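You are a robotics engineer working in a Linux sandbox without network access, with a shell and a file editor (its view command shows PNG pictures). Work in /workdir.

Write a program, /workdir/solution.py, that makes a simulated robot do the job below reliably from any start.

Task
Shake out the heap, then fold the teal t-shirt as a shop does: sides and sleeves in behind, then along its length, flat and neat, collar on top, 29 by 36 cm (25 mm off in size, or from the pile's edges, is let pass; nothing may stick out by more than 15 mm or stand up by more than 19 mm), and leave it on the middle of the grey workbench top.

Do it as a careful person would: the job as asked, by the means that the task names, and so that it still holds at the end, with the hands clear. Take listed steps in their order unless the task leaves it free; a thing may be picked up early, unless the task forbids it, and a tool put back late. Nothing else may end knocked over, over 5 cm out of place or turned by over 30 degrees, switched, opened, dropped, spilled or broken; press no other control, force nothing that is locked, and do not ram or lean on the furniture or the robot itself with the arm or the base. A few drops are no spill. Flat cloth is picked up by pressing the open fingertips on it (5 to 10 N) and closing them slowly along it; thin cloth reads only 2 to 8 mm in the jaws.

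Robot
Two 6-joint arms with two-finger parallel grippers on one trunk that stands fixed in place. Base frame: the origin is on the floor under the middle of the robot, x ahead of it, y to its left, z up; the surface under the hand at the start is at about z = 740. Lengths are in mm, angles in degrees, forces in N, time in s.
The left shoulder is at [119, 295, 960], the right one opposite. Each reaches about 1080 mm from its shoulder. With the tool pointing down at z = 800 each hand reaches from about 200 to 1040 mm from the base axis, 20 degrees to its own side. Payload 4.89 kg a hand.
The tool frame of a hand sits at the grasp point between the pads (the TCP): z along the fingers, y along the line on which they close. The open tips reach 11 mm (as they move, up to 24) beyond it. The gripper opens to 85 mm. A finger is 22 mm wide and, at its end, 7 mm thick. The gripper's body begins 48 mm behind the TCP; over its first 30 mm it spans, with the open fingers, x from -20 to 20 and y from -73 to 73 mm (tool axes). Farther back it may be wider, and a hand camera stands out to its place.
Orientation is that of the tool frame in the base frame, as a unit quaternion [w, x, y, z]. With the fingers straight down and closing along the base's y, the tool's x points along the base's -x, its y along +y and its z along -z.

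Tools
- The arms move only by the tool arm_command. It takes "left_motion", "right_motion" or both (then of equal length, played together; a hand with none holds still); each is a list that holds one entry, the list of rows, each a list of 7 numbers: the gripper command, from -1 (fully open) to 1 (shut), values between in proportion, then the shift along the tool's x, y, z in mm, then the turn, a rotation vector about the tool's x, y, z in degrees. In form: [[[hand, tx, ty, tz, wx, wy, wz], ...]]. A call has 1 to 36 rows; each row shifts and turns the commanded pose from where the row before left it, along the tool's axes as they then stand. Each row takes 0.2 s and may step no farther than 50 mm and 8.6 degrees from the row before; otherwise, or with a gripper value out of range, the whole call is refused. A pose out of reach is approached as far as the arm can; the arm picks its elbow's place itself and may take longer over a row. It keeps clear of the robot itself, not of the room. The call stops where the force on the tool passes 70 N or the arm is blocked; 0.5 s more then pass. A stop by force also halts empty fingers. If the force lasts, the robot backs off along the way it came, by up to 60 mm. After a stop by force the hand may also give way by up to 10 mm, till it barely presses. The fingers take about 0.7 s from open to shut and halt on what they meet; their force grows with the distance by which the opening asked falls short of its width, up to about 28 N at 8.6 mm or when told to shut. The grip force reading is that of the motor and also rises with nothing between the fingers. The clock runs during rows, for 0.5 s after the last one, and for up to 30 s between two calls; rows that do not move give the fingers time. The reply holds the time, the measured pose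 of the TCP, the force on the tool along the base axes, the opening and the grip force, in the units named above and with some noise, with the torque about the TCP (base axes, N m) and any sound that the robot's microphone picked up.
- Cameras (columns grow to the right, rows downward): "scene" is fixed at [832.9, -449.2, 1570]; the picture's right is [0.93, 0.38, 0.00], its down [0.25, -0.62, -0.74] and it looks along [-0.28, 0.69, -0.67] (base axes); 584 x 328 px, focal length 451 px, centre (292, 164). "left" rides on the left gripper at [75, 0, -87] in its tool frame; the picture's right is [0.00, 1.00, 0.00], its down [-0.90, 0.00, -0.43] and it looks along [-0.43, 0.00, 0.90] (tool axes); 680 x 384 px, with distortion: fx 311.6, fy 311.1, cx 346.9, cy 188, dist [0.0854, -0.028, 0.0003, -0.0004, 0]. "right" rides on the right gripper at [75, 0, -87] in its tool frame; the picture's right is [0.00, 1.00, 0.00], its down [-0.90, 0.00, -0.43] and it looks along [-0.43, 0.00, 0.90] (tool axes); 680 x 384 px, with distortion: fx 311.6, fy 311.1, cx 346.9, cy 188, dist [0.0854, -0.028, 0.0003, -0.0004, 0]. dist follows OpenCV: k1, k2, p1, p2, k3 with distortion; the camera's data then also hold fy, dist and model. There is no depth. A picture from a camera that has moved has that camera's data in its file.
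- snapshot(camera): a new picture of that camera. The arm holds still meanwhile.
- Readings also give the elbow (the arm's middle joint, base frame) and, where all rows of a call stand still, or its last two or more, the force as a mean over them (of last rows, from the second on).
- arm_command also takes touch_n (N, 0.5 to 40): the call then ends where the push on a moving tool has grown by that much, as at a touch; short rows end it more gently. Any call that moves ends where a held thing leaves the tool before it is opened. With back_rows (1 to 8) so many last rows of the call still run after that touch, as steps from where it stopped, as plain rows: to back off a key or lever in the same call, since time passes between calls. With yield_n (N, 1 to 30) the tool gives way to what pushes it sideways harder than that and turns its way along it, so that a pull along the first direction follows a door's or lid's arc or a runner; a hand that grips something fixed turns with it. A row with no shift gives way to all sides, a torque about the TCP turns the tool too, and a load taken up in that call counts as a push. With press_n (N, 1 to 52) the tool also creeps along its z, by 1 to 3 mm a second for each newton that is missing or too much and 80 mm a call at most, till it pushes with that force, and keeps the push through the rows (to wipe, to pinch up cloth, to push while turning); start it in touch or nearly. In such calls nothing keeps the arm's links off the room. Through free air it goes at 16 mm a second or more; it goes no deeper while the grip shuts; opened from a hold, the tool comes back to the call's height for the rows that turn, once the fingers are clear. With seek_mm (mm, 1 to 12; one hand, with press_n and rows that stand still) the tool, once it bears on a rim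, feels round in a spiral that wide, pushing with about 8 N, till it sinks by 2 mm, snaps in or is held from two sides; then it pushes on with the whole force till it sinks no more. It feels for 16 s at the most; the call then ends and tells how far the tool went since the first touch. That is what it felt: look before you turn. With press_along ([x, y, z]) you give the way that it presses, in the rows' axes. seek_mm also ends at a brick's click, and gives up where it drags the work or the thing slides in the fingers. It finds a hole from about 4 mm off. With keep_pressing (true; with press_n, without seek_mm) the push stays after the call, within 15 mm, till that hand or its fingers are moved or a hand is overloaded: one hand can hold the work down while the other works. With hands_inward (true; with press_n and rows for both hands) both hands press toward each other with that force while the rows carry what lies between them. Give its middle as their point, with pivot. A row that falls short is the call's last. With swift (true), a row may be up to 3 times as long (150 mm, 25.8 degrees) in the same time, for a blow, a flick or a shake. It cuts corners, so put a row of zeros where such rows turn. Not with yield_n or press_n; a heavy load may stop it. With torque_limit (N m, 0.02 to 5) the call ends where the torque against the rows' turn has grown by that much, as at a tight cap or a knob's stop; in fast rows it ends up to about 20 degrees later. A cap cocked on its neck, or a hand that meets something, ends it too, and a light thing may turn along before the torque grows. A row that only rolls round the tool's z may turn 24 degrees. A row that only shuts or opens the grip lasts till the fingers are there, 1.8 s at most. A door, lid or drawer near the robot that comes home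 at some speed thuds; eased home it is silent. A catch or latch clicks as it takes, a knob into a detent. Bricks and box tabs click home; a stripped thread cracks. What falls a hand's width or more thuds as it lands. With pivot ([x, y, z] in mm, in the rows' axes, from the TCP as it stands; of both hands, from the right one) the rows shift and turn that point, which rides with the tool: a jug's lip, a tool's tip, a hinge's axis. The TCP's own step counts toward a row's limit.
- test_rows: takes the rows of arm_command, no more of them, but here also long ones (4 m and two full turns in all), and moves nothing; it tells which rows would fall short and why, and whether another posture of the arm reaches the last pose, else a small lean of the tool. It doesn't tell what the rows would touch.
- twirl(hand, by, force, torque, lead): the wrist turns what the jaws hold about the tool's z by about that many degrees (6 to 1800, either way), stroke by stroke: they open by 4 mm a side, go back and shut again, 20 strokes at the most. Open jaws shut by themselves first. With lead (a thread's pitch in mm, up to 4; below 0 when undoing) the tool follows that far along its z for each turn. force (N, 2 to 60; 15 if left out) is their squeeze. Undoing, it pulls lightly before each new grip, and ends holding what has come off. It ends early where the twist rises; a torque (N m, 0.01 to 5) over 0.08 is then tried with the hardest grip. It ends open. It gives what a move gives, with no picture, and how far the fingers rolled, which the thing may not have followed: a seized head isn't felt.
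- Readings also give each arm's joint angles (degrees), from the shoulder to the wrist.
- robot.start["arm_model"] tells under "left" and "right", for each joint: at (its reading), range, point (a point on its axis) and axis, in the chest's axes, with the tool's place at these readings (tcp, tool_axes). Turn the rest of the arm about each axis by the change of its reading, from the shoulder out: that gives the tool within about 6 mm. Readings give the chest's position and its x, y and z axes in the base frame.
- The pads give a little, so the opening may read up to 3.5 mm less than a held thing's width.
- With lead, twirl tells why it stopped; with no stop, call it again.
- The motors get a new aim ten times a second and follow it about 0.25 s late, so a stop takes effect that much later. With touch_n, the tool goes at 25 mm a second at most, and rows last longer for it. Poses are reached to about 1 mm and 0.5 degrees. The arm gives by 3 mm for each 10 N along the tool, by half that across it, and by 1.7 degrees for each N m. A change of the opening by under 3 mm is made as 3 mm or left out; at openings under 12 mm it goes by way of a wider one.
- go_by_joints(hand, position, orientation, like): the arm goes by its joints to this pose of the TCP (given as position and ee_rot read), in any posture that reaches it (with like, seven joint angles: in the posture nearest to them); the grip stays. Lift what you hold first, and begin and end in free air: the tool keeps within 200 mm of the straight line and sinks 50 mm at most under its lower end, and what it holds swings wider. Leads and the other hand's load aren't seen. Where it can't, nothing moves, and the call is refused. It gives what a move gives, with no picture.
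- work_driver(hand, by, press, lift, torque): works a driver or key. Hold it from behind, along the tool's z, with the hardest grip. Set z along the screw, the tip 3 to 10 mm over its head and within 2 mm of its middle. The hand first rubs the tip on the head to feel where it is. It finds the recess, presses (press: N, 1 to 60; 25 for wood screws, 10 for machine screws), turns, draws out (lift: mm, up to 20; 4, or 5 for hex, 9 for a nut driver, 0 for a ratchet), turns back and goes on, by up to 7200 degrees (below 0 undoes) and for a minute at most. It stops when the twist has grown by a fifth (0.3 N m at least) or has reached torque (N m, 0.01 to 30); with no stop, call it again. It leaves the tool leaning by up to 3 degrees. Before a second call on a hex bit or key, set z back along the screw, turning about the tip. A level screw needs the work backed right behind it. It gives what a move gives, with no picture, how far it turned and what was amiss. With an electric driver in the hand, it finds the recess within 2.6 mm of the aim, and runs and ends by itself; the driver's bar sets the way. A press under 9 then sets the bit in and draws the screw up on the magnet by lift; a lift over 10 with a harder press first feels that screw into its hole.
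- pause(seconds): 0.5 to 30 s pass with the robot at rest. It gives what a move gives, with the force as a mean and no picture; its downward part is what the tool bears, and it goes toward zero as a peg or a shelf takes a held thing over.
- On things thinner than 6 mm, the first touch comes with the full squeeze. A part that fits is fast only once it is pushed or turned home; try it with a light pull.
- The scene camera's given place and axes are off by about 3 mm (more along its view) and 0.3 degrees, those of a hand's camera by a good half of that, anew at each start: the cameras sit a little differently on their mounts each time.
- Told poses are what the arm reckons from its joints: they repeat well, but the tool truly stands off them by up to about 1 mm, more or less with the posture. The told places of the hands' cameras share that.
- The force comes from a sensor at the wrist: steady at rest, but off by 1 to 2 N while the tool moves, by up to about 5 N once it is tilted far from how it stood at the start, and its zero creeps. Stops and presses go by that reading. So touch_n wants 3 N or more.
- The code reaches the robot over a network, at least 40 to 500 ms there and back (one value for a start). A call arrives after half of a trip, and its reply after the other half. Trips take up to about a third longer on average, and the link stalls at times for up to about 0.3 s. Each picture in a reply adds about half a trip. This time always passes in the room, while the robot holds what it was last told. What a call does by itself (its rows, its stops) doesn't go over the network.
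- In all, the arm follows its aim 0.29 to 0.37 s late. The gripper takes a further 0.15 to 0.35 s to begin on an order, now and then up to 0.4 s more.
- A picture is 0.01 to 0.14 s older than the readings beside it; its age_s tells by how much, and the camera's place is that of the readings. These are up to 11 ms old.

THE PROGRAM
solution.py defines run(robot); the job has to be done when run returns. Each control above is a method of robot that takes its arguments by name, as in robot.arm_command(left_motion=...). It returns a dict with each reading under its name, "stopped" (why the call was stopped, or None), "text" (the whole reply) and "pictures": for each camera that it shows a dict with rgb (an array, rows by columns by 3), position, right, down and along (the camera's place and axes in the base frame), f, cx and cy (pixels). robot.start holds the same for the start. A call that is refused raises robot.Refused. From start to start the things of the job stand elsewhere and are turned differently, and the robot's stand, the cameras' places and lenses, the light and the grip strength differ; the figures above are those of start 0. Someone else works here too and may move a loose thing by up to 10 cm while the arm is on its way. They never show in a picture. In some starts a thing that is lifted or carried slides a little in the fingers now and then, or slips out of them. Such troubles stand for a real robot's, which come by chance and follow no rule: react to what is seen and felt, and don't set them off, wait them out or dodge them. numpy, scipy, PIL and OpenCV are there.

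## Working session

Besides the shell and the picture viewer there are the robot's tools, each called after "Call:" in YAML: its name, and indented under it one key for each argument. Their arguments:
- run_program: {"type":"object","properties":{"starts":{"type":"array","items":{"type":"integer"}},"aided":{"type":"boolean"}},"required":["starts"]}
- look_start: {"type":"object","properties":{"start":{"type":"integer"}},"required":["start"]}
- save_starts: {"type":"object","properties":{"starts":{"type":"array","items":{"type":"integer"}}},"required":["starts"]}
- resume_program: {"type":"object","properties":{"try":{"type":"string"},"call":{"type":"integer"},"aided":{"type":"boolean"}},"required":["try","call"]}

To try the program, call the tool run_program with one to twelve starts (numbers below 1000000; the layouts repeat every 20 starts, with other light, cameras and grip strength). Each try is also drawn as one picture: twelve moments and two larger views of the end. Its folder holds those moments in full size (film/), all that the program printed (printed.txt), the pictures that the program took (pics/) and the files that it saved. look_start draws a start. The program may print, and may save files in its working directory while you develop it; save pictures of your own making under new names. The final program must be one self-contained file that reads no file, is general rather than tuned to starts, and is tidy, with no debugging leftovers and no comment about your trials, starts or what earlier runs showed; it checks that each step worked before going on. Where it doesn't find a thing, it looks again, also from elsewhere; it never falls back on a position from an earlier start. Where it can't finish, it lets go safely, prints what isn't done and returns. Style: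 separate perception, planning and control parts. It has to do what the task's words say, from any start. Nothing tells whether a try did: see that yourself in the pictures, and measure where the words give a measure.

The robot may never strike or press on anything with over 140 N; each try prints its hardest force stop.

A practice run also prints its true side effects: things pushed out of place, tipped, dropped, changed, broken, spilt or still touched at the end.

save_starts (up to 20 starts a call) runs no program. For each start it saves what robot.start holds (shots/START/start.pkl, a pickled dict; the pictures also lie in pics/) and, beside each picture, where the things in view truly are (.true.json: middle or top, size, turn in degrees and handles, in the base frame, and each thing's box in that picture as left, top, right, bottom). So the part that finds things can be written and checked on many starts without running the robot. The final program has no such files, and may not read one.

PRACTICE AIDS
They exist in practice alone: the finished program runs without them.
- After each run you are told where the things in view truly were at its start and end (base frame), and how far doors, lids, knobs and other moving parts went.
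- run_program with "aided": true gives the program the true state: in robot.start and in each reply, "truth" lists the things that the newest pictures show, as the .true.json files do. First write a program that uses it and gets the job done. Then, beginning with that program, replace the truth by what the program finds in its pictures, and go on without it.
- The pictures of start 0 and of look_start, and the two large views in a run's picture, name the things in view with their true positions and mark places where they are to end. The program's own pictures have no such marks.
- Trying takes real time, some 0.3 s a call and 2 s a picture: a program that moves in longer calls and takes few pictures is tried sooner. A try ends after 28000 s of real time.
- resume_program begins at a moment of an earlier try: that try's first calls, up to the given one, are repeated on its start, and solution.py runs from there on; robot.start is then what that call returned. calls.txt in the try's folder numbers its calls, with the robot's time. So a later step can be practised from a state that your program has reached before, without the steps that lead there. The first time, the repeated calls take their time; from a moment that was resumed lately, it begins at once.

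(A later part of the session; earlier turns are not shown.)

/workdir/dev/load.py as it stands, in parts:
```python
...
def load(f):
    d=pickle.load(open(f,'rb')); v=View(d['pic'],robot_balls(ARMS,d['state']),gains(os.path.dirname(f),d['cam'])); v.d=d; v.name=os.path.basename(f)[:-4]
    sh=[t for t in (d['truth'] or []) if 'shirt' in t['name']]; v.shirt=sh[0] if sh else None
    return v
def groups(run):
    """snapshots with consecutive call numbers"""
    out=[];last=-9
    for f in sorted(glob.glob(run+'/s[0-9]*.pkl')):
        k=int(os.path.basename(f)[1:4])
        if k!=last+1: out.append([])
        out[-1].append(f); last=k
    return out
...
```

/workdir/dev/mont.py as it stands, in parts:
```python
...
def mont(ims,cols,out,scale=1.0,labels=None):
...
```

```bash
cd /workdir/dev; python - <<'E'
from load import *
ims=[];lab=[]
for k in (3,0,1,2,4,14):
    G=[g for g in groups('/workdir/runs/019_start%d'%k) if len(g)==1][:6 if k==3 else 4]
    for g in G:
        d=pickle.load(open(g[0],'rb')); ims.append(np.ascontiguousarray(d['pic']['rgb'][...,::-1])); lab.append('%d %s'%(k,g[0][-14:-10]))
mont(ims,6,'/tmp/a.png',0.48,lab)
E
python fitshow.py /tmp/b.png 7 0.7 '019_start0:*' '019_start1:*' '019_start2:*' '019_start14:*' 2>&1 | cut -c1-200
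```

```text
019_0 s002 sh 0.12 sc 300/271 ang 151 pr 0 hem 0.0/0.0 side 0.0/0.0 cuff 0.9/0.0 shou 0.7/0.0 neck 0.0/0.0 flat [] folded None hold None top 881.0 t 0.1
019_0 s028 sh 0.36 sc 403/274 ang 7 pr 0 hem 0.0/0.0 side 0.0/0.0 cuff 0.1/0.2 shou 1.0/0.3 neck 1.0/0.6 flat [] folded None hold None top 780.0 t 0.2
019_0 s041 sh 0.54 sc 813/468 ang 115 pr 0 hem 0.7/1.0 side 0.0/1.0 cuff 0.0/1.0 shou 0.0/0.8 neck 0.0/0.0 flat [1] folded None hold (1, True) top 777.0 t 0.2
019_0 s052 sh 0.71 sc 1113/670 ang 96 pr 0 hem 0.6/1.0 side 0.0/1.0 cuff 0.0/0.9 shou 0.0/0.9 neck 0.4/1.0 flat [1] folded None hold (1, True) top 773.0 t 0.2
019_0 s063 sh 0.77 sc 1680/875 ang 89 pr 1400 hem 0.6/1.0 side 0.0/1.0 cuff 0.0/1.0 shou 0.2/1.0 neck 1.0/1.0 flat [1] folded None hold (1, True) top 765.0 t 0.2
019_0 s075 sh 0.81 sc 1600/732 ang 90 pr 5912 hem 1.0/0.7 side 1.0/0.0 cuff 0.7/0.0 shou 0.9/0.3 neck 1.0/1.0 flat [-1] folded 1 hold (-1, True) top 760.0 t 0.2
019_0 s085 sh 0.56 sc 914/572 ang 88 pr 5106 hem 0.3/1.0 side 0.0/1.0 cuff 0.0/0.0 shou 0.0/0.1 neck 0.7/0.8 flat [] folded None hold (1, np.False_) top 771.0 t 0.2
019_0 s094 sh 0.45 sc 625/552 ang 92 pr 4969 hem 0.3/1.0 side 0.0/1.0 cuff 0.0/0.0 shou 0.0/0.4 neck 0.2/0.5 flat [] folded None hold None top 780.0 t 0.2
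019_0 s103 sh 0.31 sc 605/547 ang 332 pr 4262 hem 0.0/0.0 side 0.2/0.0 cuff 0.5/0.0 shou 0.9/0.0 neck 0.5/0.0 flat [] folded None hold None top 788.0 t 0.1
019_1 s002 sh 0.11 sc 292/263 ang 216 pr 0 hem 0.0/0.0 side 0.0/0.0 cuff 0.0/0.8 shou 0.0/0.7 neck 0.0/0.0 flat [] folded None hold None top 871.0 t 0.1
019_1 s027 sh 0.63 sc 1137/687 ang 35 pr 4056 hem 0.0/0.3 side 0.0/1.0 cuff 0.0/0.9 shou 0.6/0.9 neck 1.0/1.0 flat [] folded None hold (1, False) top 773.0 t 0.2
019_1 s038 sh 0.80 sc 1222/571 ang 96 pr 62 hem 0.8/1.0 side 0.0/1.0 cuff 0.0/1.0 shou 0.3/1.0 neck 1.0/1.0 flat [1] folded None hold (1, True) top 770.0 t 0.2
019_1 s050 sh 0.78 sc 1636/892 ang 91 pr 1062 hem 0.6/1.0 side 0.0/1.0 cuff 0.0/1.0 shou 0.2/1.0 neck 1.0/1.0 flat [1] folded None hold (1, True) top 767.0 t 0.2
019_1 s061 sh 0.81 sc 1458/704 ang 91 pr 5675 hem 1.0/0.7 side 0.9/0.0 cuff 1.0/0.0 shou 0.7/0.3 neck 1.0/1.0 flat [-1] folded 1 hold (-1, True) top 763.0 t 0.2
019_1 s070 sh 0.56 sc 876/612 ang 91 pr 5781 hem 0.3/1.0 side 0.0/1.0 cuff 0.0/0.0 shou 0.0/0.1 neck 0.5/0.9 flat [] folded None hold (1, np.False_) top 768.0 t 0.2
019_1 s079 sh 0.45 sc 607/576 ang 90 pr 6056 hem 0.9/0.3 side 1.0/0.0 cuff 0.0/0.0 shou 0.4/0.0 neck 1.0/0.2 flat [] folded None hold None top 781.0 t 0.2
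019_1 s089 sh 0.33 sc 565/536 ang 212 pr 4862 hem 0.0/0.0 side 0.0/0.2 cuff 0.0/0.6 shou 0.0/1.0 neck 0.0/0.7 flat [] folded None hold None top 790.0 t 0.1
019_2 s002 sh 0.12 sc 290/286 ang 342 pr 0 hem 0.0/0.0 side 0.0/0.0 cuff 0.9/0.0 shou 0.7/0.0 neck 0.0/0.0 flat [] folded None hold None top 871.0 t 0.1
019_2 s026 sh 0.43 sc 524/436 ang 304 pr 0 hem 0.2/0.0 side 1.0/0.0 cuff 0.9/0.0 shou 1.0/0.2 neck 1.0/0.2 flat [] folded None hold None top 784.0 t 0.2
019_2 s041 sh 0.24 sc 453/392 ang 287 pr 0 hem 0.8/1.0 side 0.3/0.2 cuff 0.0/0.0 shou 0.0/0.0 neck 0.0/0.0 flat [] folded None hold None top 806.0 t 0.1
019_2 s066 sh 0.60 sc 774/200 ang 30 pr 0 hem 0.0/0.1 side 0.0/0.5 cuff 0.1/1.0 shou 1.0/1.0 neck 1.0/1.0 flat [] folded None hold (1, False) top 778.0 t 0.2
019_2 s079 sh 0.80 sc 1259/564 ang 99 pr 2781 hem 0.8/0.9 side 0.2/0.5 cuff 0.0/1.0 shou 0.3/1.0 neck 1.0/1.0 flat [] folded None hold (1, True) top 771.0 t 0.2
019_2 s091 sh 0.80 sc 1647/810 ang 91 pr 5294 hem 1.0/0.7 side 1.0/0.0 cuff 1.0/0.0 shou 1.0/0.3 neck 1.0/1.0 flat [-1] folded 1 hold (-1, True) top 760.0 t 0.2
019_2 s101 sh 0.54 sc 919/616 ang 90 pr 4838 hem 0.2/1.0 side 0.0/1.0 cuff 0.0/0.0 shou 0.0/0.1 neck 0.5/0.8 flat [] folded None hold (1, False) top 772.0 t 0.2
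019_2 s110 sh 0.44 sc 602/574 ang 94 pr 4888 hem 0.2/1.0 side 0.0/1.0 cuff 0.0/0.0 shou 0.0/0.7 neck 0.0/0.8 flat [] folded None hold None top 787.0 t 0.2
019_2 s119 sh 0.31 sc 584/581 ang 95 pr 3956 hem 1.0/0.2 side 1.0/0.0 cuff 0.0/0.0 shou 0.0/0.0 neck 0.0/0.0 flat [] folded None hold None top 782.0 t 0.1
019_14 s002 sh 0.12 sc 301/273 ang 150 pr 0 hem 0.0/0.0 side 0.0/0.0 cuff 0.9/0.0 shou 0.7/0.0 neck 0.0/0.0 flat [] folded None hold None top 881.0 t 0.1
019_14 s027 sh 0.63 sc 943/305 ang 44 pr 0 hem 0.0/0.2 side 0.0/1.0 cuff 0.0/1.0 shou 0.8/1.0 neck 1.0/1.0 flat [] folded None hold (1, False) top 773.0 t 0.2
019_14 s038 sh 0.78 sc 1437/701 ang 94 pr 2481 hem 0.7/1.0 side 0.0/1.0 cuff 0.0/0.8 shou 0.2/0.9 neck 1.0/1.0 flat [1] folded None hold (1, True) top 771.0 t 0.3
019_14 s050 sh 0.78 sc 1499/699 ang 91 pr 4694 hem 1.0/0.7 side 1.0/0.0 cuff 0.2/0.0 shou 0.7/0.2 neck 1.0/1.0 flat [-1] folded 1 hold (-1, True) top 763.0 t 0.2
019_14 s059 sh 0.56 sc 822/560 ang 93 pr 3862 hem 1.0/0.2 side 1.0/0.0 cuff 0.0/0.0 shou 0.2/0.0 neck 0.7/0.3 flat [] folded None hold (-1, np.False_) top 773.0 t 0.2
019_14 s068 sh 0.44 sc 625/540 ang 92 pr 4481 hem 0.2/1.0 side 0.0/1.0 cuff 0.0/0.0 shou 0.0/0.7 neck 0.0/0.8 flat [] folded None hold None top 781.0 t 0.1
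019_14 s077 sh 0.32 sc 572/537 ang 332 pr 4544 hem 0.0/0.0 side 0.3/0.0 cuff 0.5/0.0 shou 0.9/0.0 neck 0.5/0.0 flat [] folded None hold None top 786.0 t 0.1
```

View /tmp/a.png

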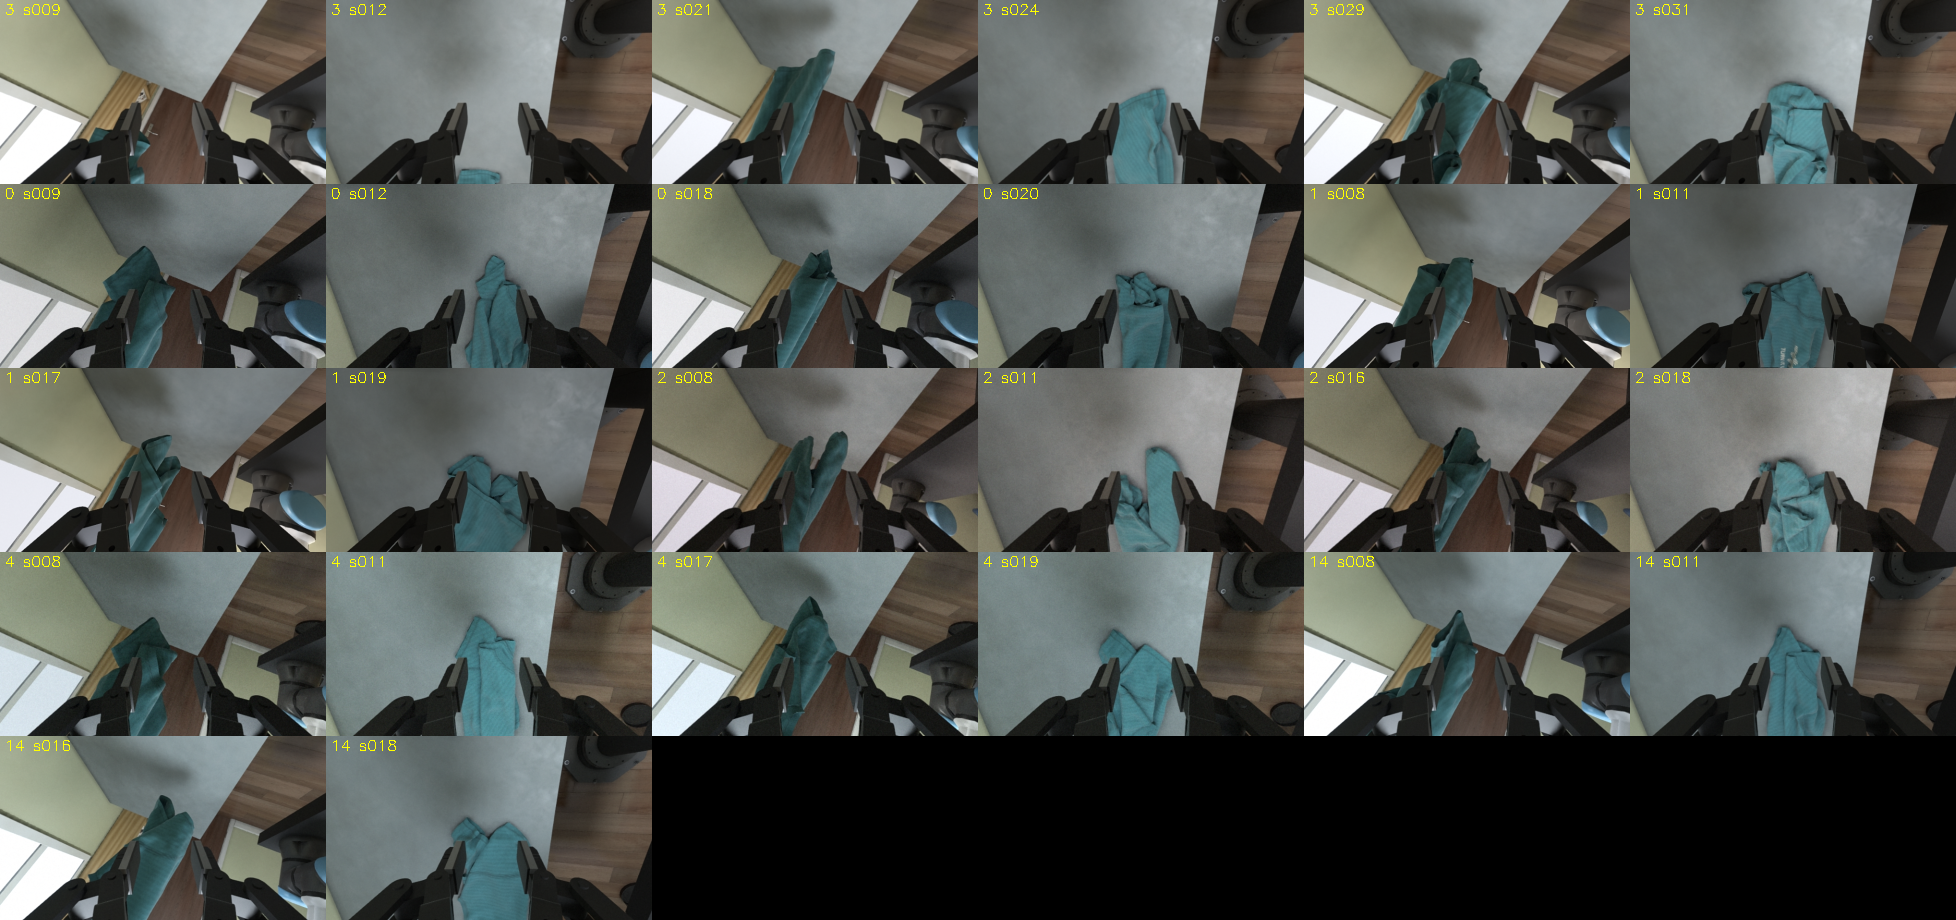

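View /tmp/b.png

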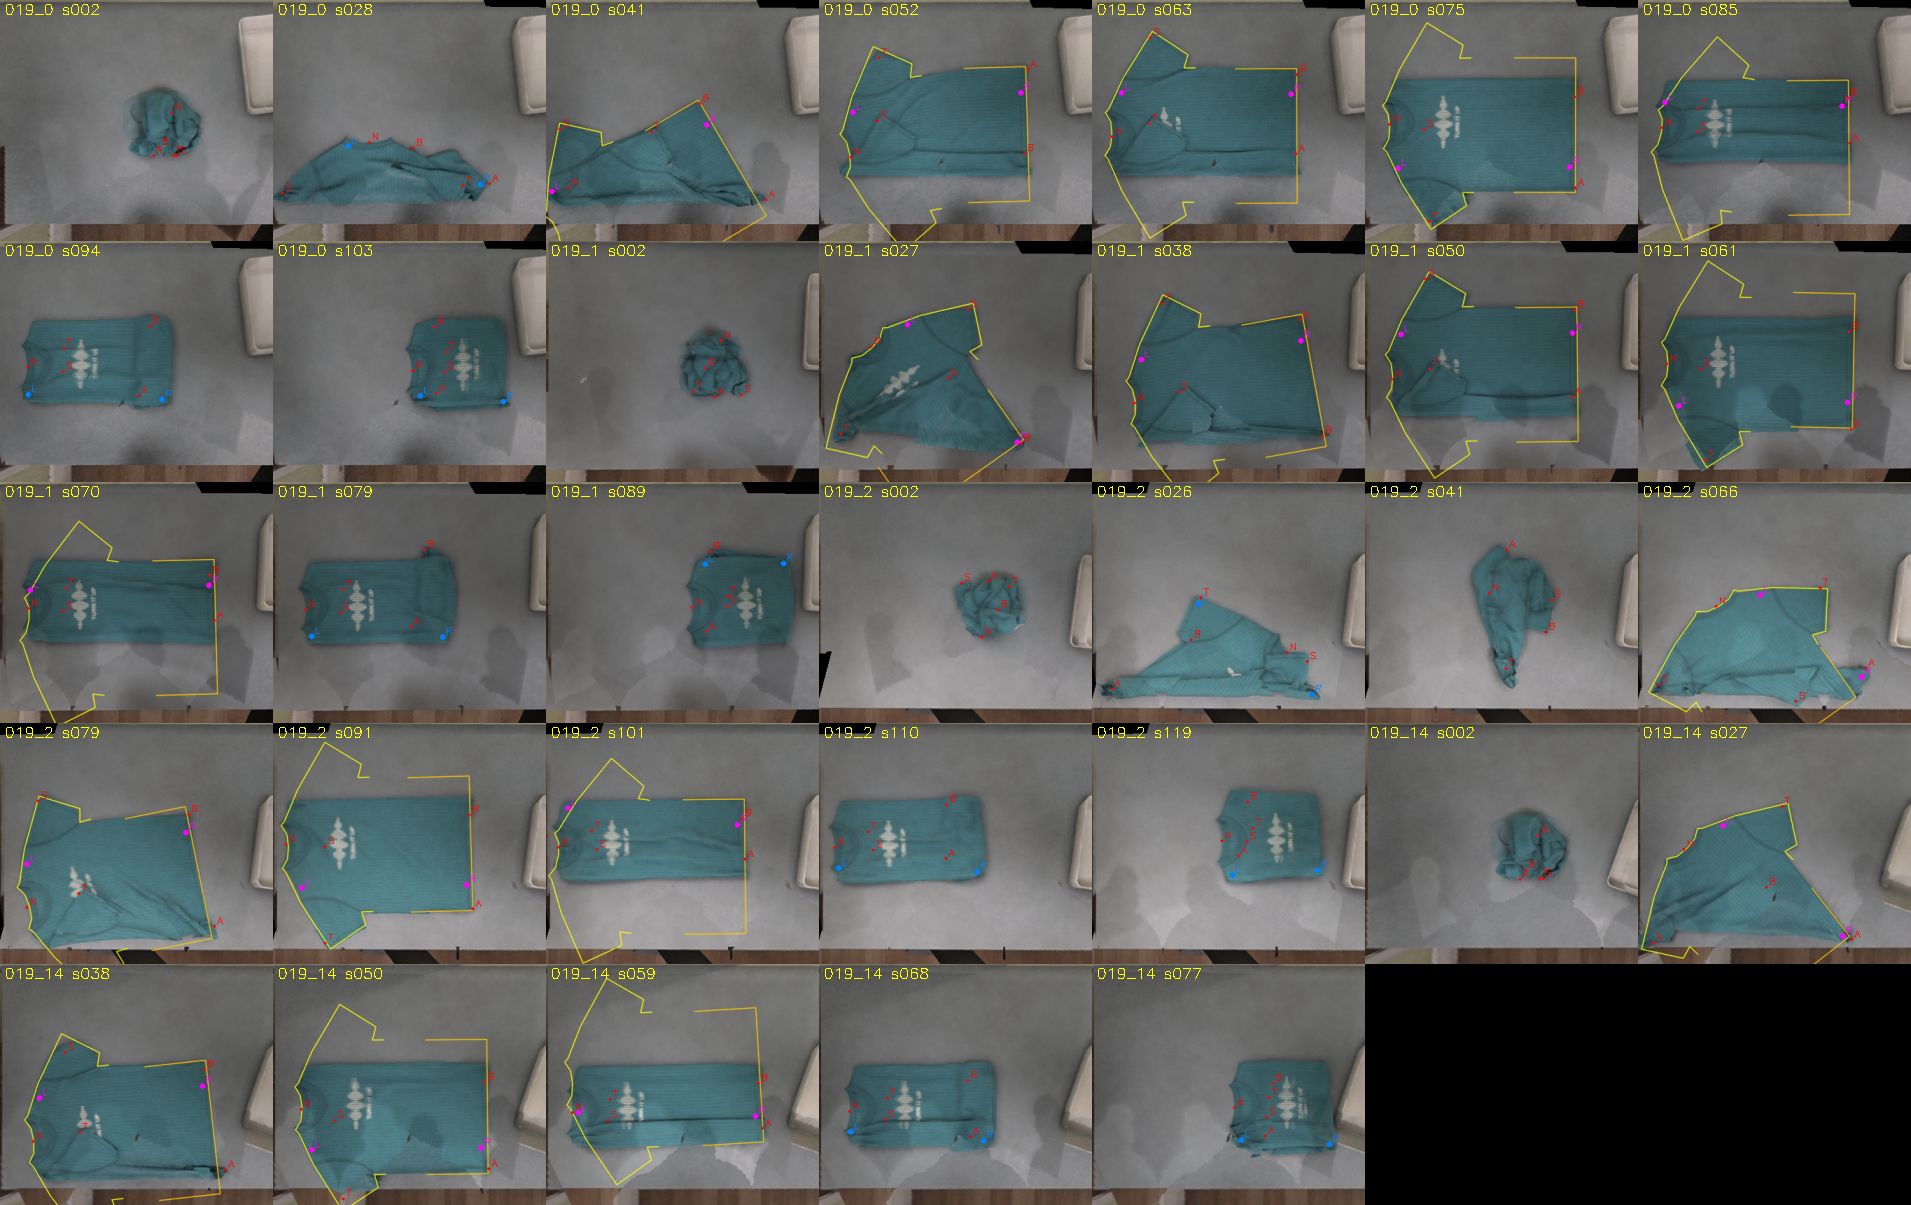

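```bash
cd /workdir/dev; ls; wc -l parts/*.py; cat parts/p_job.py
```

```text
__pycache__
build.py
d1.py
d2.py
devlog.py
e1.py
e2.py
e3.py
e4.py
e5.py
fake.py
fitshow.py
hmap.py
job.py
lib0.py
load.py
mont.py
parts
parts_old
planshow.py
queue.txt
raw.py
res.sh
results.txt
show.py
sol.py
sol_007.py
sol_011.py
t1.py
t10.py
t11.py
t12.py
t13.py
t2.py
t3.py
t4.py
t5.py
t6.py
t7.py
t8.py
t9.py
x1.py
  135 parts/a_geometry.py
  155 parts/b_view.py
   72 parts/c_bench.py
   25 parts/d_tips.py
  180 parts/e_shirt.py
   29 parts/f_strip.py
  133 parts/k_poses.py
  171 parts/l_plan.py
   91 parts/m_control.py
  229 parts/n_handler.py
  138 parts/p_job.py
 1358 total


# =============================================================================
# The job: look, choose the next step, do it, look again
# =============================================================================

BENCH_TOP = 740.0
ARC_EXTRA = 0.0
ROUNDS = 10
HEAP, OPENED, TURNED, STRIP, TUCKED, PILE = range(6)


class Job:
    """Keeps the stage that the shirt should have reached; each look has to bear that out."""

    def __init__(self, robot):
        self.rig = Rig(robot)
        self.bench = self.handler = None
        self.stage, self.collar_way, self.failed = HEAP, 90.0, []

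    def look_from(self, eyes, ahead):
        """Pictures from all cameras, those on the hands above these places and aimed this far ahead of them."""
        rig = self.rig
        rig.move(*rig.travel({hand: camera_pose(rig.arms[hand], vec(*eye, BENCH_TOP + 660),
                                                vec(eye[0] + ahead, eye[1], BENCH_TOP), 180) for hand, eye in eyes.items()}))
        return [rig.view(camera) for camera in (*HANDS, "scene")]

    def survey(self):
        """Find the bench, what stands on it and the shirt; None if the bench's edges do not show."""
        rig = self.rig
        balls = robot_balls(rig.arms, rig.readings)
        centre = np.mean([pose[:2] for pose in rig.poses().values()], axis=0) + vec(150, 0)
        views = []
        for camera, picture in rig.readings["pictures"].items():
            rig.gains[camera] = View(picture, balls).grey_gains(centre, BENCH_TOP)
            views.append(View(picture, balls, rig.gains[camera]))
        for dx, dy, apart in ((0, 0, 240), (-120, 60, 330), (90, -60, 200), (-40, -150, 300)):
            cloth = GRID[PlanView(views, BENCH_TOP + 40).cloth()]
            centre = cloth.mean(0) if len(cloth) * CELL ** 2 > 10000 else centre
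            views = self.look_from({hand: centre + vec(dx - 110, dy + 10 + rig.arms[hand].side * apart) for hand in HANDS}, 130)
            self.bench = find_bench(PlanView(views, BENCH_TOP), centre)
            if self.bench:
                self.bench.things = find_things(views, self.bench)
                self.handler = Handler(rig, self.bench)
                return Layout(PlanView(views, BENCH_TOP + 10), self.bench)
        return None

    def look(self):
        """How the shirt lies now, looking from other places too if it does not show."""
        bench = self.bench
        for dx, dy in ((0, 0), (-130, -170), (80, 120)):
            middle = vec(bench.near + 230 + dx, (bench.free_from() + bench.left) / 2 + dy)
            views = self.look_from({"left": middle + vec(0, 180), "right": middle - vec(0, 230)}, 110)
            layout = Layout(PlanView(views, bench.top + {STRIP: 10, TUCKED: 10, PILE: 14}.get(self.stage, 5)), bench)
            if layout.found:
                break
        return layout

    def attempt(self, name, spots, stage, move):
        print(name)
        self.failed.append(spots)
        move()
        self.stage, self.failed = stage, []

    def shake_out(self, layout, collar_way=None):
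        """From a shoulder where the collar's way is known; else from any tip, and again from the lowest one."""
        arms = self.rig.arms
        ways = [] if collar_way is None else [collar_way + 50, collar_way - 50]
        shoulder = choose_tip(layout, arms, sorted(ways, key=lambda way: heading(way)[0]), self.failed)
        spots = shoulder or choose_tip(layout, arms, ways_round(layout), self.failed)
        if spots is None:
            self.failed = []
            raise Mishap("no tip of the shirt is within reach")
        self.stage = HEAP
        self.attempt("Shaking the shirt out", spots, OPENED, lambda: self.handler.shake_out(spots, not shoulder))

    def lay_out(self, layout):
        """The next step on the way from an opened shirt to a face-up strip with its collar to the left."""
        arms, handler = self.rig.arms, self.handler
        side = layout.known and abs(wrap(layout.whole.angle - 90)) < 25 and folded_side(layout)
        second = side and second_side_spots(layout, side)
        if second and worth_trying(second, self.failed) and pinch_poses(arms, self.bench, second):
            self.collar_way = layout.whole.angle
            return self.attempt("Folding the second side in behind", second, STRIP,
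                                lambda: handler.tuck_side(second, side * layout.whole.axes[0]))
        hold = layout.known and choose_side_hold(layout, arms, self.failed)
        if hold:
            face_up = layout.print_area > 200 or self.stage == TURNED
            turns = hold.on_line and not face_up and layout.share > 0.72
            return self.attempt("Laying the shirt out by one side", hold.spots, TURNED if turns else OPENED,
                                lambda: handler.relay(layout, hold, face_up))
        tips = 0.3 < layout.share < 0.68 and choose_tips(layout, arms, self.failed)
        if tips:
            def spread():
                handler.pinch(tips, most_skew=90)
                handler.spread(norm(tips["left"].point - tips["right"].point) - 40)
            return self.attempt("Spreading the shirt by two tips", tips, OPENED, spread)
        return self.shake_out(layout, layout.whole.angle if layout.known else None)

    def fold_length(self, layout):
        """The next step on the way from the strip to the pile; True once the pile is as it should be."""
        shape = Oblong(layout.mask, self.collar_way)
        even = abs(shape.width - PILE_WIDTH) < 40 and layout.print_area > 2500
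        if self.stage == PILE:
            return True
        if even and abs(shape.length - LENGTH) < 45:
            self.attempt("Tucking the hem end under", {}, TUCKED, lambda: self.handler.tuck_hem(shape))
        elif even and self.stage == TUCKED and abs(shape.length - LENGTH + HEM_TUCK) < 45:
            self.attempt("Folding along the length", {}, PILE, lambda: self.handler.turn_lower_half(shape))
        else:
            self.shake_out(layout, self.collar_way)
        return False

    def run(self):
        """Returns what is left undone, or None."""
        layout = self.survey()
        if layout is None:
            return "the edges of the bench top were not found"
        for _ in range(ROUNDS):
            try:
                if not layout.found:
                    return "the shirt was not found on the bench top"
                if self.stage == HEAP:
                    self.shake_out(layout)
                elif self.stage < STRIP:
                    self.lay_out(layout)
                elif self.fold_length(layout):
                    return None
            except Mishap as trouble:
                print("That did not work:", trouble)
                self.handler.set_down()
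            layout = self.look()
        return "the shirt is not folded neatly"


def run(robot):
    undone = Job(robot).run()
    print("Not done: " + undone if undone else "The shirt lies folded on the bench top.")
```

```bash
cd /workdir/dev; cat parts/n_handler.py; cat parts/m_control.py
```

```text
# =============================================================================
# Control: taking, carrying and laying the cloth
# =============================================================================

def pace(poses, speed):
    return {**poses, "speed": speed}


class Handler:
    """The moves that the hands make with the shirt. Each raises Mishap where it goes wrong."""

    def __init__(self, rig, bench):
        self.rig, self.arms, self.bench = rig, rig.arms, bench

    def check_held(self, hands):
        for hand in hands:
            if not self.rig.holds(hand):
                raise Mishap(f"the {hand} hand holds no cloth")

    def check_arrived(self, goal, within):
        for hand, pose in goal.items():
            if norm(self.rig.pose(hand)[:3] - pose[:3]) > within:
                raise Mishap(f"the {hand} hand fell short")

    def carry(self, *legs, hands=HANDS):
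        stopped = self.rig.move(*legs)
        self.check_held(hands)
        if stopped:
            raise Mishap(stopped)

    def yaws(self):
        return {hand: float(np.clip(pose[5], -70, 100)) for hand, pose in self.rig.poses().items()}

    def abreast(self, ys, yaws):
        """A function that gives the poses of both hands at these ys, for an x, a height over the top and a lean."""
        return lambda x, height, lean=0: air_poses(
            self.arms, {hand: vec(x, y, self.bench.top + height) for hand, y in ys.items()}, yaws, lean)

    def pinch(self, spots, aside=(), **choice):
        """Press the open fingertips on these spots and close them along the cloth."""
        rig, poses = self.rig, pinch_poses(self.arms, self.bench, spots, **choice)
        if poses is None:
            raise Mishap("the spots to pinch are out of reach")
        rig.move(*rig.travel({**all_raised(poses, 70), **dict(aside)}), pace(all_raised(poses, 16), 60),
                 all_raised(poses, 4))
        self.check_arrived(poses, 20)
        for _ in range(3):
            if all(rig.force(hand)[2] > 2.5 for hand in spots):
                break
            rig.move({**all_raised(rig.poses(spots), -0.5), "rows": 2}, press_n=7)
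        poses, rise = rig.poses(spots), tip_depth(SHUT) - tip_depth(PINCH_OPENING)
        rig.move({**all_raised(poses, -0.4), "rows": 2}, {**with_jaws(all_raised(poses, rise), SHUT), "rows": 4},
                 press_n=7)
        weak = rig.poses([hand for hand in spots if rig.holds(hand) and rig.grip(hand) < 12])
        if weak:
            rig.move({**with_jaws(all_raised(weak, 1), 14), "rows": 3},
                     {**with_jaws(all_raised(weak, 1.5), SHUT), "rows": 3})
        self.check_held(spots)

    def release(self, hands=HANDS, opening=35):
        poses = self.rig.poses(hands)
        clear = {hand: air_pose(self.arms[hand], pose[:3] + vec(0, 0, 50) - 70 * tool_axes(pose)[:, 2], pose[5], pose[3:5])
                 for hand, pose in poses.items()}
        self.rig.move({**with_jaws(all_raised(poses, 3), opening), "rows": 4}, {**all_raised(poses, 40), "rows": 2},
                      {**{hand: pose for hand, pose in clear.items() if pose is not None}, "rows": 2})

    def set_down(self):
        """Put whatever the hands still hold back on the free part of the top, and let go."""
        rig, bench = self.rig, self.bench
        held = [hand for hand in HANDS if rig.holds(hand)]
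        if any(rig.pose(hand)[2] > bench.top + 300 or not bench.is_free(rig.pose(hand)) for hand in held):
            poses = rig.poses()
            up = air_poses(self.arms, {hand: vec(*pose[:2], max(pose[2], bench.top + 420)) for hand, pose in poses.items()},
                           {hand: pose[5] for hand, pose in poses.items()})
            middle = bench.free_from() + 300 + {("left",): -200, ("right",): 250}.get(tuple(held), 0)
            at = self.abreast({"left": middle + 250, "right": middle - 250}, self.yaws())
            rig.move(pace(up, 90))
            rig.move(*[pace(stop, 140) for stop in route(self.arms, up, at(480, 780, 25))],
                     pace(at(bench.near + 430, 710, 25), 100),
                     *[pace({hand: at(x, height)[hand] for hand in held}, 100)
                       for x, height in ((bench.near + 400, 510), (bench.near + 130, 60))])
        self.release()

    def hang_and_trail(self):
        """Shake what the left hand holds, then draw it out over the top; returns its length."""
        rig, bench = self.rig, self.bench
        x, y, here = max(bench.near + 170, 500), bench.free_from() + 190, rig.pose("left")
        yaw = float(np.clip(here[5], -90, 90))

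        def left(point, lean, spin=yaw):
            return air_poses(self.arms, {"left": point}, {"left": spin}, lean)

        def eye(place, target):
            return {"right": camera_pose(self.arms["right"], vec(x, y, bench.top) + place, vec(x, y, bench.top) + target, 90)}

        top = left(vec(x, y, bench.top + 900), 40)
        halfway = left(vec((x + here[0]) / 2, (y + here[1]) / 2, bench.top + 410), 10, (yaw + here[5]) / 2)
        self.carry(pace({"left": raised(here, 50)}, 60), pace(halfway, 120),
                   pace({**top, **eye(vec(-80, -450, 440), vec(0, 0, 260))}, 130),
                   *[pace(all_raised(top, drop), 140) for drop in (-220, 0, -220, 0)], {**top, "rows": 2}, hands=["left"])
        height, lowest = rig.pose("left")[2] - bench.top, lowest_height(rig.view("right"), top["left"][:2])
        length = 750.0 if lowest is None else float(np.clip(height + bench.top - lowest, 450, 900))
        end = left(vec(x, y + min(520, length), bench.top + max(100, length - 420)), 10)
        self.carry(pace(left(vec(x, y, bench.top + min(length, height)), 20), 100),
                   pace({**end, **eye(vec(-60, -120, 400), vec(0, 20, 0))}, 80), hands=["left"])
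        return length

    def trailing_tip(self):
        mask = PlanView([self.rig.view("right")], self.bench.top + 6).cloth() & self.bench.area()
        if mask.sum() * CELL ** 2 < 3000:
            raise Mishap("the trailing end does not show")
        return tip_spot(mask, vec(0, -1))

    def shake_out(self, spots, twice):
        """Hang the shirt from this spot, if twice then again from its lowest tip, and spread it between the hands."""
        for again in (False, True)[:1 + twice]:
            if again:
                self.release(["left"])
                spots = {"left": self.trailing_tip()}
            aside = vec(450, min(self.bench.free_from() - 250, spots["left"].point[1] - 450), self.bench.top + 410)
            self.pinch(spots, air_poses(self.arms, {"right": aside}, {"right": 120}), most_skew=90)
            length = self.hang_and_trail()
        self.pinch({"right": self.trailing_tip()}, most_skew=90)
        self.spread(length - 90)

    def stretch(self, x, height, middle, gap, yaws):
        """Lift with both hands, bring them abreast and part them till the cloth is taut; returns their distance."""
        rig, poses = self.rig, self.rig.poses()
        goal = self.abreast({"left": middle + gap / 2, "right": middle - gap / 2}, yaws)(x, height, 20)
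        up, between = all_raised(poses, 70), poses["left"][:2] - poses["right"][:2]
        legs, swing = [pace(up, 60)], wrap(bearing(between) - 90)
        if abs(swing) > 40:
            half = {hand: (up[hand] + goal[hand]) / 2 for hand in HANDS}
            centre = (half["left"][:3] + half["right"][:3]) / 2
            spoke = vec(*heading(90 + swing / 2), 0) * (norm(between) + gap) / 4
            legs.append(pace(air_poses(self.arms, {"left": centre + spoke, "right": centre - spoke},
                                       {hand: half[hand][5] for hand in HANDS}, 10), 120))
        self.carry(*legs, pace(goal, 120))
        self.check_arrived(goal, 40)
        for _ in range(3):
            apart = {hand: pose[:3] + vec(0, 80 * self.arms[hand].side, 0) for hand, pose in rig.poses().items()}
            if (rig.move(pace(air_poses(self.arms, apart, yaws, 20), 5), touch_n=4.5)
                    or min(abs(rig.force(hand)[1]) for hand in HANDS) > 2.5):
                break
        self.check_held(HANDS)
        return rig.pose("left")[1] - rig.pose("right")[1]

    def lay_near(self, at, depth, end):
        """Shake the hanging shirt, swing it out and draw it down towards the robot, till the hands are at this x."""
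        high, low = at(480, depth + 250, 30), at(480, depth + 100, 30)
        out = min(at(end + depth + 20, depth + 30, 20)["right"][0], end + depth + 20)
        self.carry(*[pace(poses, 140) for poses in (high, low, high, low, high)], high,
                   pace(at(out, depth + 170, 30), 145), pace(at(out, depth + 20, 20), 145),
                   pace(at(0.55 * out + 0.45 * end, 0.48 * depth), 145), pace(at(end + 30, 60), 90), pace(at(end, 36), 30))
        self.release()

    def lay_away(self, at, depth, end):
        """Shake the hanging shirt and draw it over the near edge onto the top, till the hands are at this x."""
        near = self.bench.near
        start = max(255, min(end - depth - 70, near - 30), near - 90)
        high, low = at(max(start, 400), depth + 190, 10), at(max(start, 400), depth + 50, 10)
        height = min(depth + 25, end - start - 20)
        self.carry(*[pace(poses, 140) for poses in (high, low, high, low)], pace(at(start, depth + 60), 50),
                   pace(at(start, height), 80), pace(at((start + end) / 2, (height + 50) / 2), 100),
                   pace(at(end - 40, 60), 100), pace(at(end, 36), 25))
        self.release()

    def spread(self, gap):
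        """Stretch the shirt between the hands, which hold it at least this far apart, and lay it out."""
        bench, yaws = self.bench, self.yaws()
        middle = (bench.free_from() + bench.left) / 2
        gap = self.stretch(480, 680, min(middle, 330), gap, yaws) - 10
        right = min(middle - gap / 2, bench.free_from() + 100)
        self.lay_near(self.abreast({"left": right + gap, "right": right}, yaws), 540, max(bench.near + 60, 360))

    def relay(self, layout, hold, face_up):
        """Lift the shirt by one side and lay it afresh. Held on the fold line it ends face up: with that side
        tucked in behind if it lay face up already, else turned over."""
        bench = self.bench
        beyond, depth, flap_near = overhangs(layout, hold)
        middle, hem = strip_place(self.arms, bench)
        right = hem + 20 if hold.on_line else bench.free_from() + max(beyond, 25) + 15
        gap = norm(hold.spots["left"].point - hold.spots["right"].point)
        self.pinch(hold.spots)
        yaws = self.yaws()
        gap = self.stretch(460, depth + 100, right + gap / 2 + 15, gap - (0 if hold.on_line else 40), yaws)
        at = self.abreast({"left": right + gap - (18 if hold.on_line else 10), "right": right}, yaws)
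        if not hold.on_line:
            self.lay_near(at, min(depth, 560), max(bench.near + 60, 360))
        elif flap_near == face_up:
            self.lay_near(at, depth, max(bench.near + 60, 440))
        else:
            self.lay_away(at, depth, middle + PILE_WIDTH / 2)

    def fold(self, spots, way, steps, **choice):
        """Pinch two spots and take them through steps of (shift this way, height, stretch between them, speed)."""
        self.pinch(spots, **choice)
        along = unit(spots["left"].point - spots["right"].point)
        tips = [{hand: vec(*(spot.point + way * shift + along * self.arms[hand].side * stretch / 2), self.bench.top + height)
                 for hand, spot in spots.items()} for shift, height, stretch, _ in steps]
        path = carry_poses(self.arms, self.rig.poses(), tips)
        if path is None:
            raise Mishap("the fold is out of reach")
        self.carry(*[pace(poses, step[3]) for poses, step in zip(path, steps)])
        self.release(opening=32)

    def tuck_side(self, spots, inwards):
        """Lift the fold line till side and sleeve hang, and lay it back so that they go in behind."""
        self.fold(spots, inwards, [(8, 30, 0, 40), (40, 90, 8, 45), (130, 190, 20, 45), (215, 240, 20, 45),
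                                   (200, 215, 20, 30), (110, 110, 20, 45), (35, 40, 16, 45), (19, 14, 12, 20)])

    def tuck_hem(self, strip):
        """Lift the strip a little way from the hem till its end hangs, and lay it back with that end in behind."""
        v = HEM_TUCK
        self.fold(across_spots(strip, strip.bottom + v), strip.place.up,
                  [(5, 30, 0, 35), (40, 0.65 * v, 4, 45), (0.9 * v, v + 15, 6, 45), (v + 10, v + 15, 6, 30),
                   (v - 10, v - 15, 6, 25), (0.5 * v, 0.5 * v, 6, 35), (22, 35, 6, 35), (5, 18, 4, 20)], near_yaw=0)

    def turn_lower_half(self, strip):
        """Carry the strip's middle over the tucked end, so that the lower half turns over beneath the upper."""
        v = strip.top - TOP_HALF
        page = v - strip.bottom
        height = page + ARC_EXTRA
        self.fold(across_spots(strip, v), -strip.place.up,
                  [(4, 35, 0, 35), (0.3 * page, 0.45 * height, 4, 45), (0.7 * page, 0.8 * height, 6, 45),
                   (1.1 * page, height, 6, 45), (1.5 * page, 0.8 * height, 6, 45), (1.85 * page, 0.4 * height, 6, 45),
                   (2 * page - 5, 40, 6, 35), (2 * page + 8, 24, 4, 20)], near_yaw=0, most_skew=60)


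# =============================================================================
# Control: moving the hands and taking pictures
# =============================================================================

class Rig:
    """The robot as the job uses it: poses in the base frame in, readings out."""

    def __init__(self, robot):
        self.robot = robot
        self.readings = robot.start
        chest = np.array(robot.start["chest position"], float)
        self.arms = {hand: Arm(hand, robot.start["arm_model"][hand], chest) for hand in HANDS}
        self.jaws = {hand: min(OPEN, self.width(hand)) for hand in HANDS}
        self.gains = {}

    def width(self, hand):
        return self.readings[hand + "_width"]

    def grip(self, hand):
        return self.readings[hand + "_grasp_force"]

    def holds(self, hand):
        return self.jaws[hand] == SHUT and self.width(hand) > 1.5

    def force(self, hand):
        return np.array(self.readings[hand + "_wrist_force"], float)

    def pose(self, hand):
        w, x, y, z = self.readings[hand + "_ee_rot"]
        lean, yaw = lean_and_yaw(Rotation.from_quat([x, y, z, w]).as_matrix())
        pose = vec(*self.readings[hand + "_position"], *lean, yaw)
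        roll = self.arms[hand].side * self.readings[hand + "_joint angles"][6]
        pose[5] += 360 * round((roll - self.arms[hand].links(pose)[2]) / 360)
        return pose

    def poses(self, hands=HANDS):
        return {hand: self.pose(hand) for hand in hands}

    def view(self, camera):
        picture = self.robot.snapshot(camera=camera)["pictures"][camera]
        return View(picture, robot_balls(self.arms, self.readings), self.gains.get(camera, 1.0))

    def move(self, *legs, **options):
        """Play legs in turn. A leg maps hands to a pose, or to a pose and a jaw opening;
        "speed" (mm a row) or "rows" set its pace."""
        hands = [hand for hand in HANDS if any(hand in leg for leg in legs)]
        now = {hand: np.append(self.pose(hand), self.jaws[hand]) for hand in hands}
        tracks = {hand: [] for hand in hands}
        swift = any(leg.get("speed", 45) > 48 for leg in legs)
        for leg in legs:
            goal = {hand: np.append(leg.get(hand, []), now[hand][len(leg.get(hand, [])):]) for hand in hands}
            count = leg.get("rows", 1)
            for hand in hands:
                change = goal[hand] - now[hand]
                count = max(count, int(np.ceil(norm(change[:3]) / leg.get("speed", 45))),
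                            int(np.ceil(np.hypot(norm(change[3:5]), change[5]) / (20 if swift else 6.6))))
            for hand in hands:
                for step in range(1, count + 1):
                    state = now[hand] + (goal[hand] - now[hand]) * step / count
                    state[6] = goal[hand][6]
                    tracks[hand].append(state)
            now = goal
        return self.play(tracks, **({"swift": True} if swift else {}), **options)

    def play(self, tracks, **options):
        """Run equally long tracks of states (pose and jaw opening); tells why they stopped early, if so."""
        length = len(next(iter(tracks.values())))
        for first in range(0, length, 36):
            motions = {}
            for hand, track in tracks.items():
                last, rows = self.pose(hand), []
                for state in track[first:first + 36]:
                    axes = tool_axes(last)
                    spin = Rotation.from_matrix(axes.T @ tool_axes(state)).as_rotvec(degrees=True)
                    rows.append([float(np.clip(1 - 2 * state[6] / OPEN, -1, 1)),
                                 *(axes.T @ (state[:3] - last[:3])).tolist(), *spin.tolist()])
                    last = state
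                motions[hand + "_motion"] = [rows]
                self.jaws[hand] = float(last[6])
            self.readings = self.robot.arm_command(**motions, **options)
            if self.readings["stopped"]:
                return self.readings["stopped"]
        return None

    def travel(self, goal, opening=PINCH_OPENING):
        """The legs that take these hands to these poses with the arms kept apart."""
        start = self.poses()
        return [{**stop, **with_jaws({hand: stop[hand] for hand in goal}, opening), "speed": 140}
                for stop in route(self.arms, start, {**start, **goal})]
```

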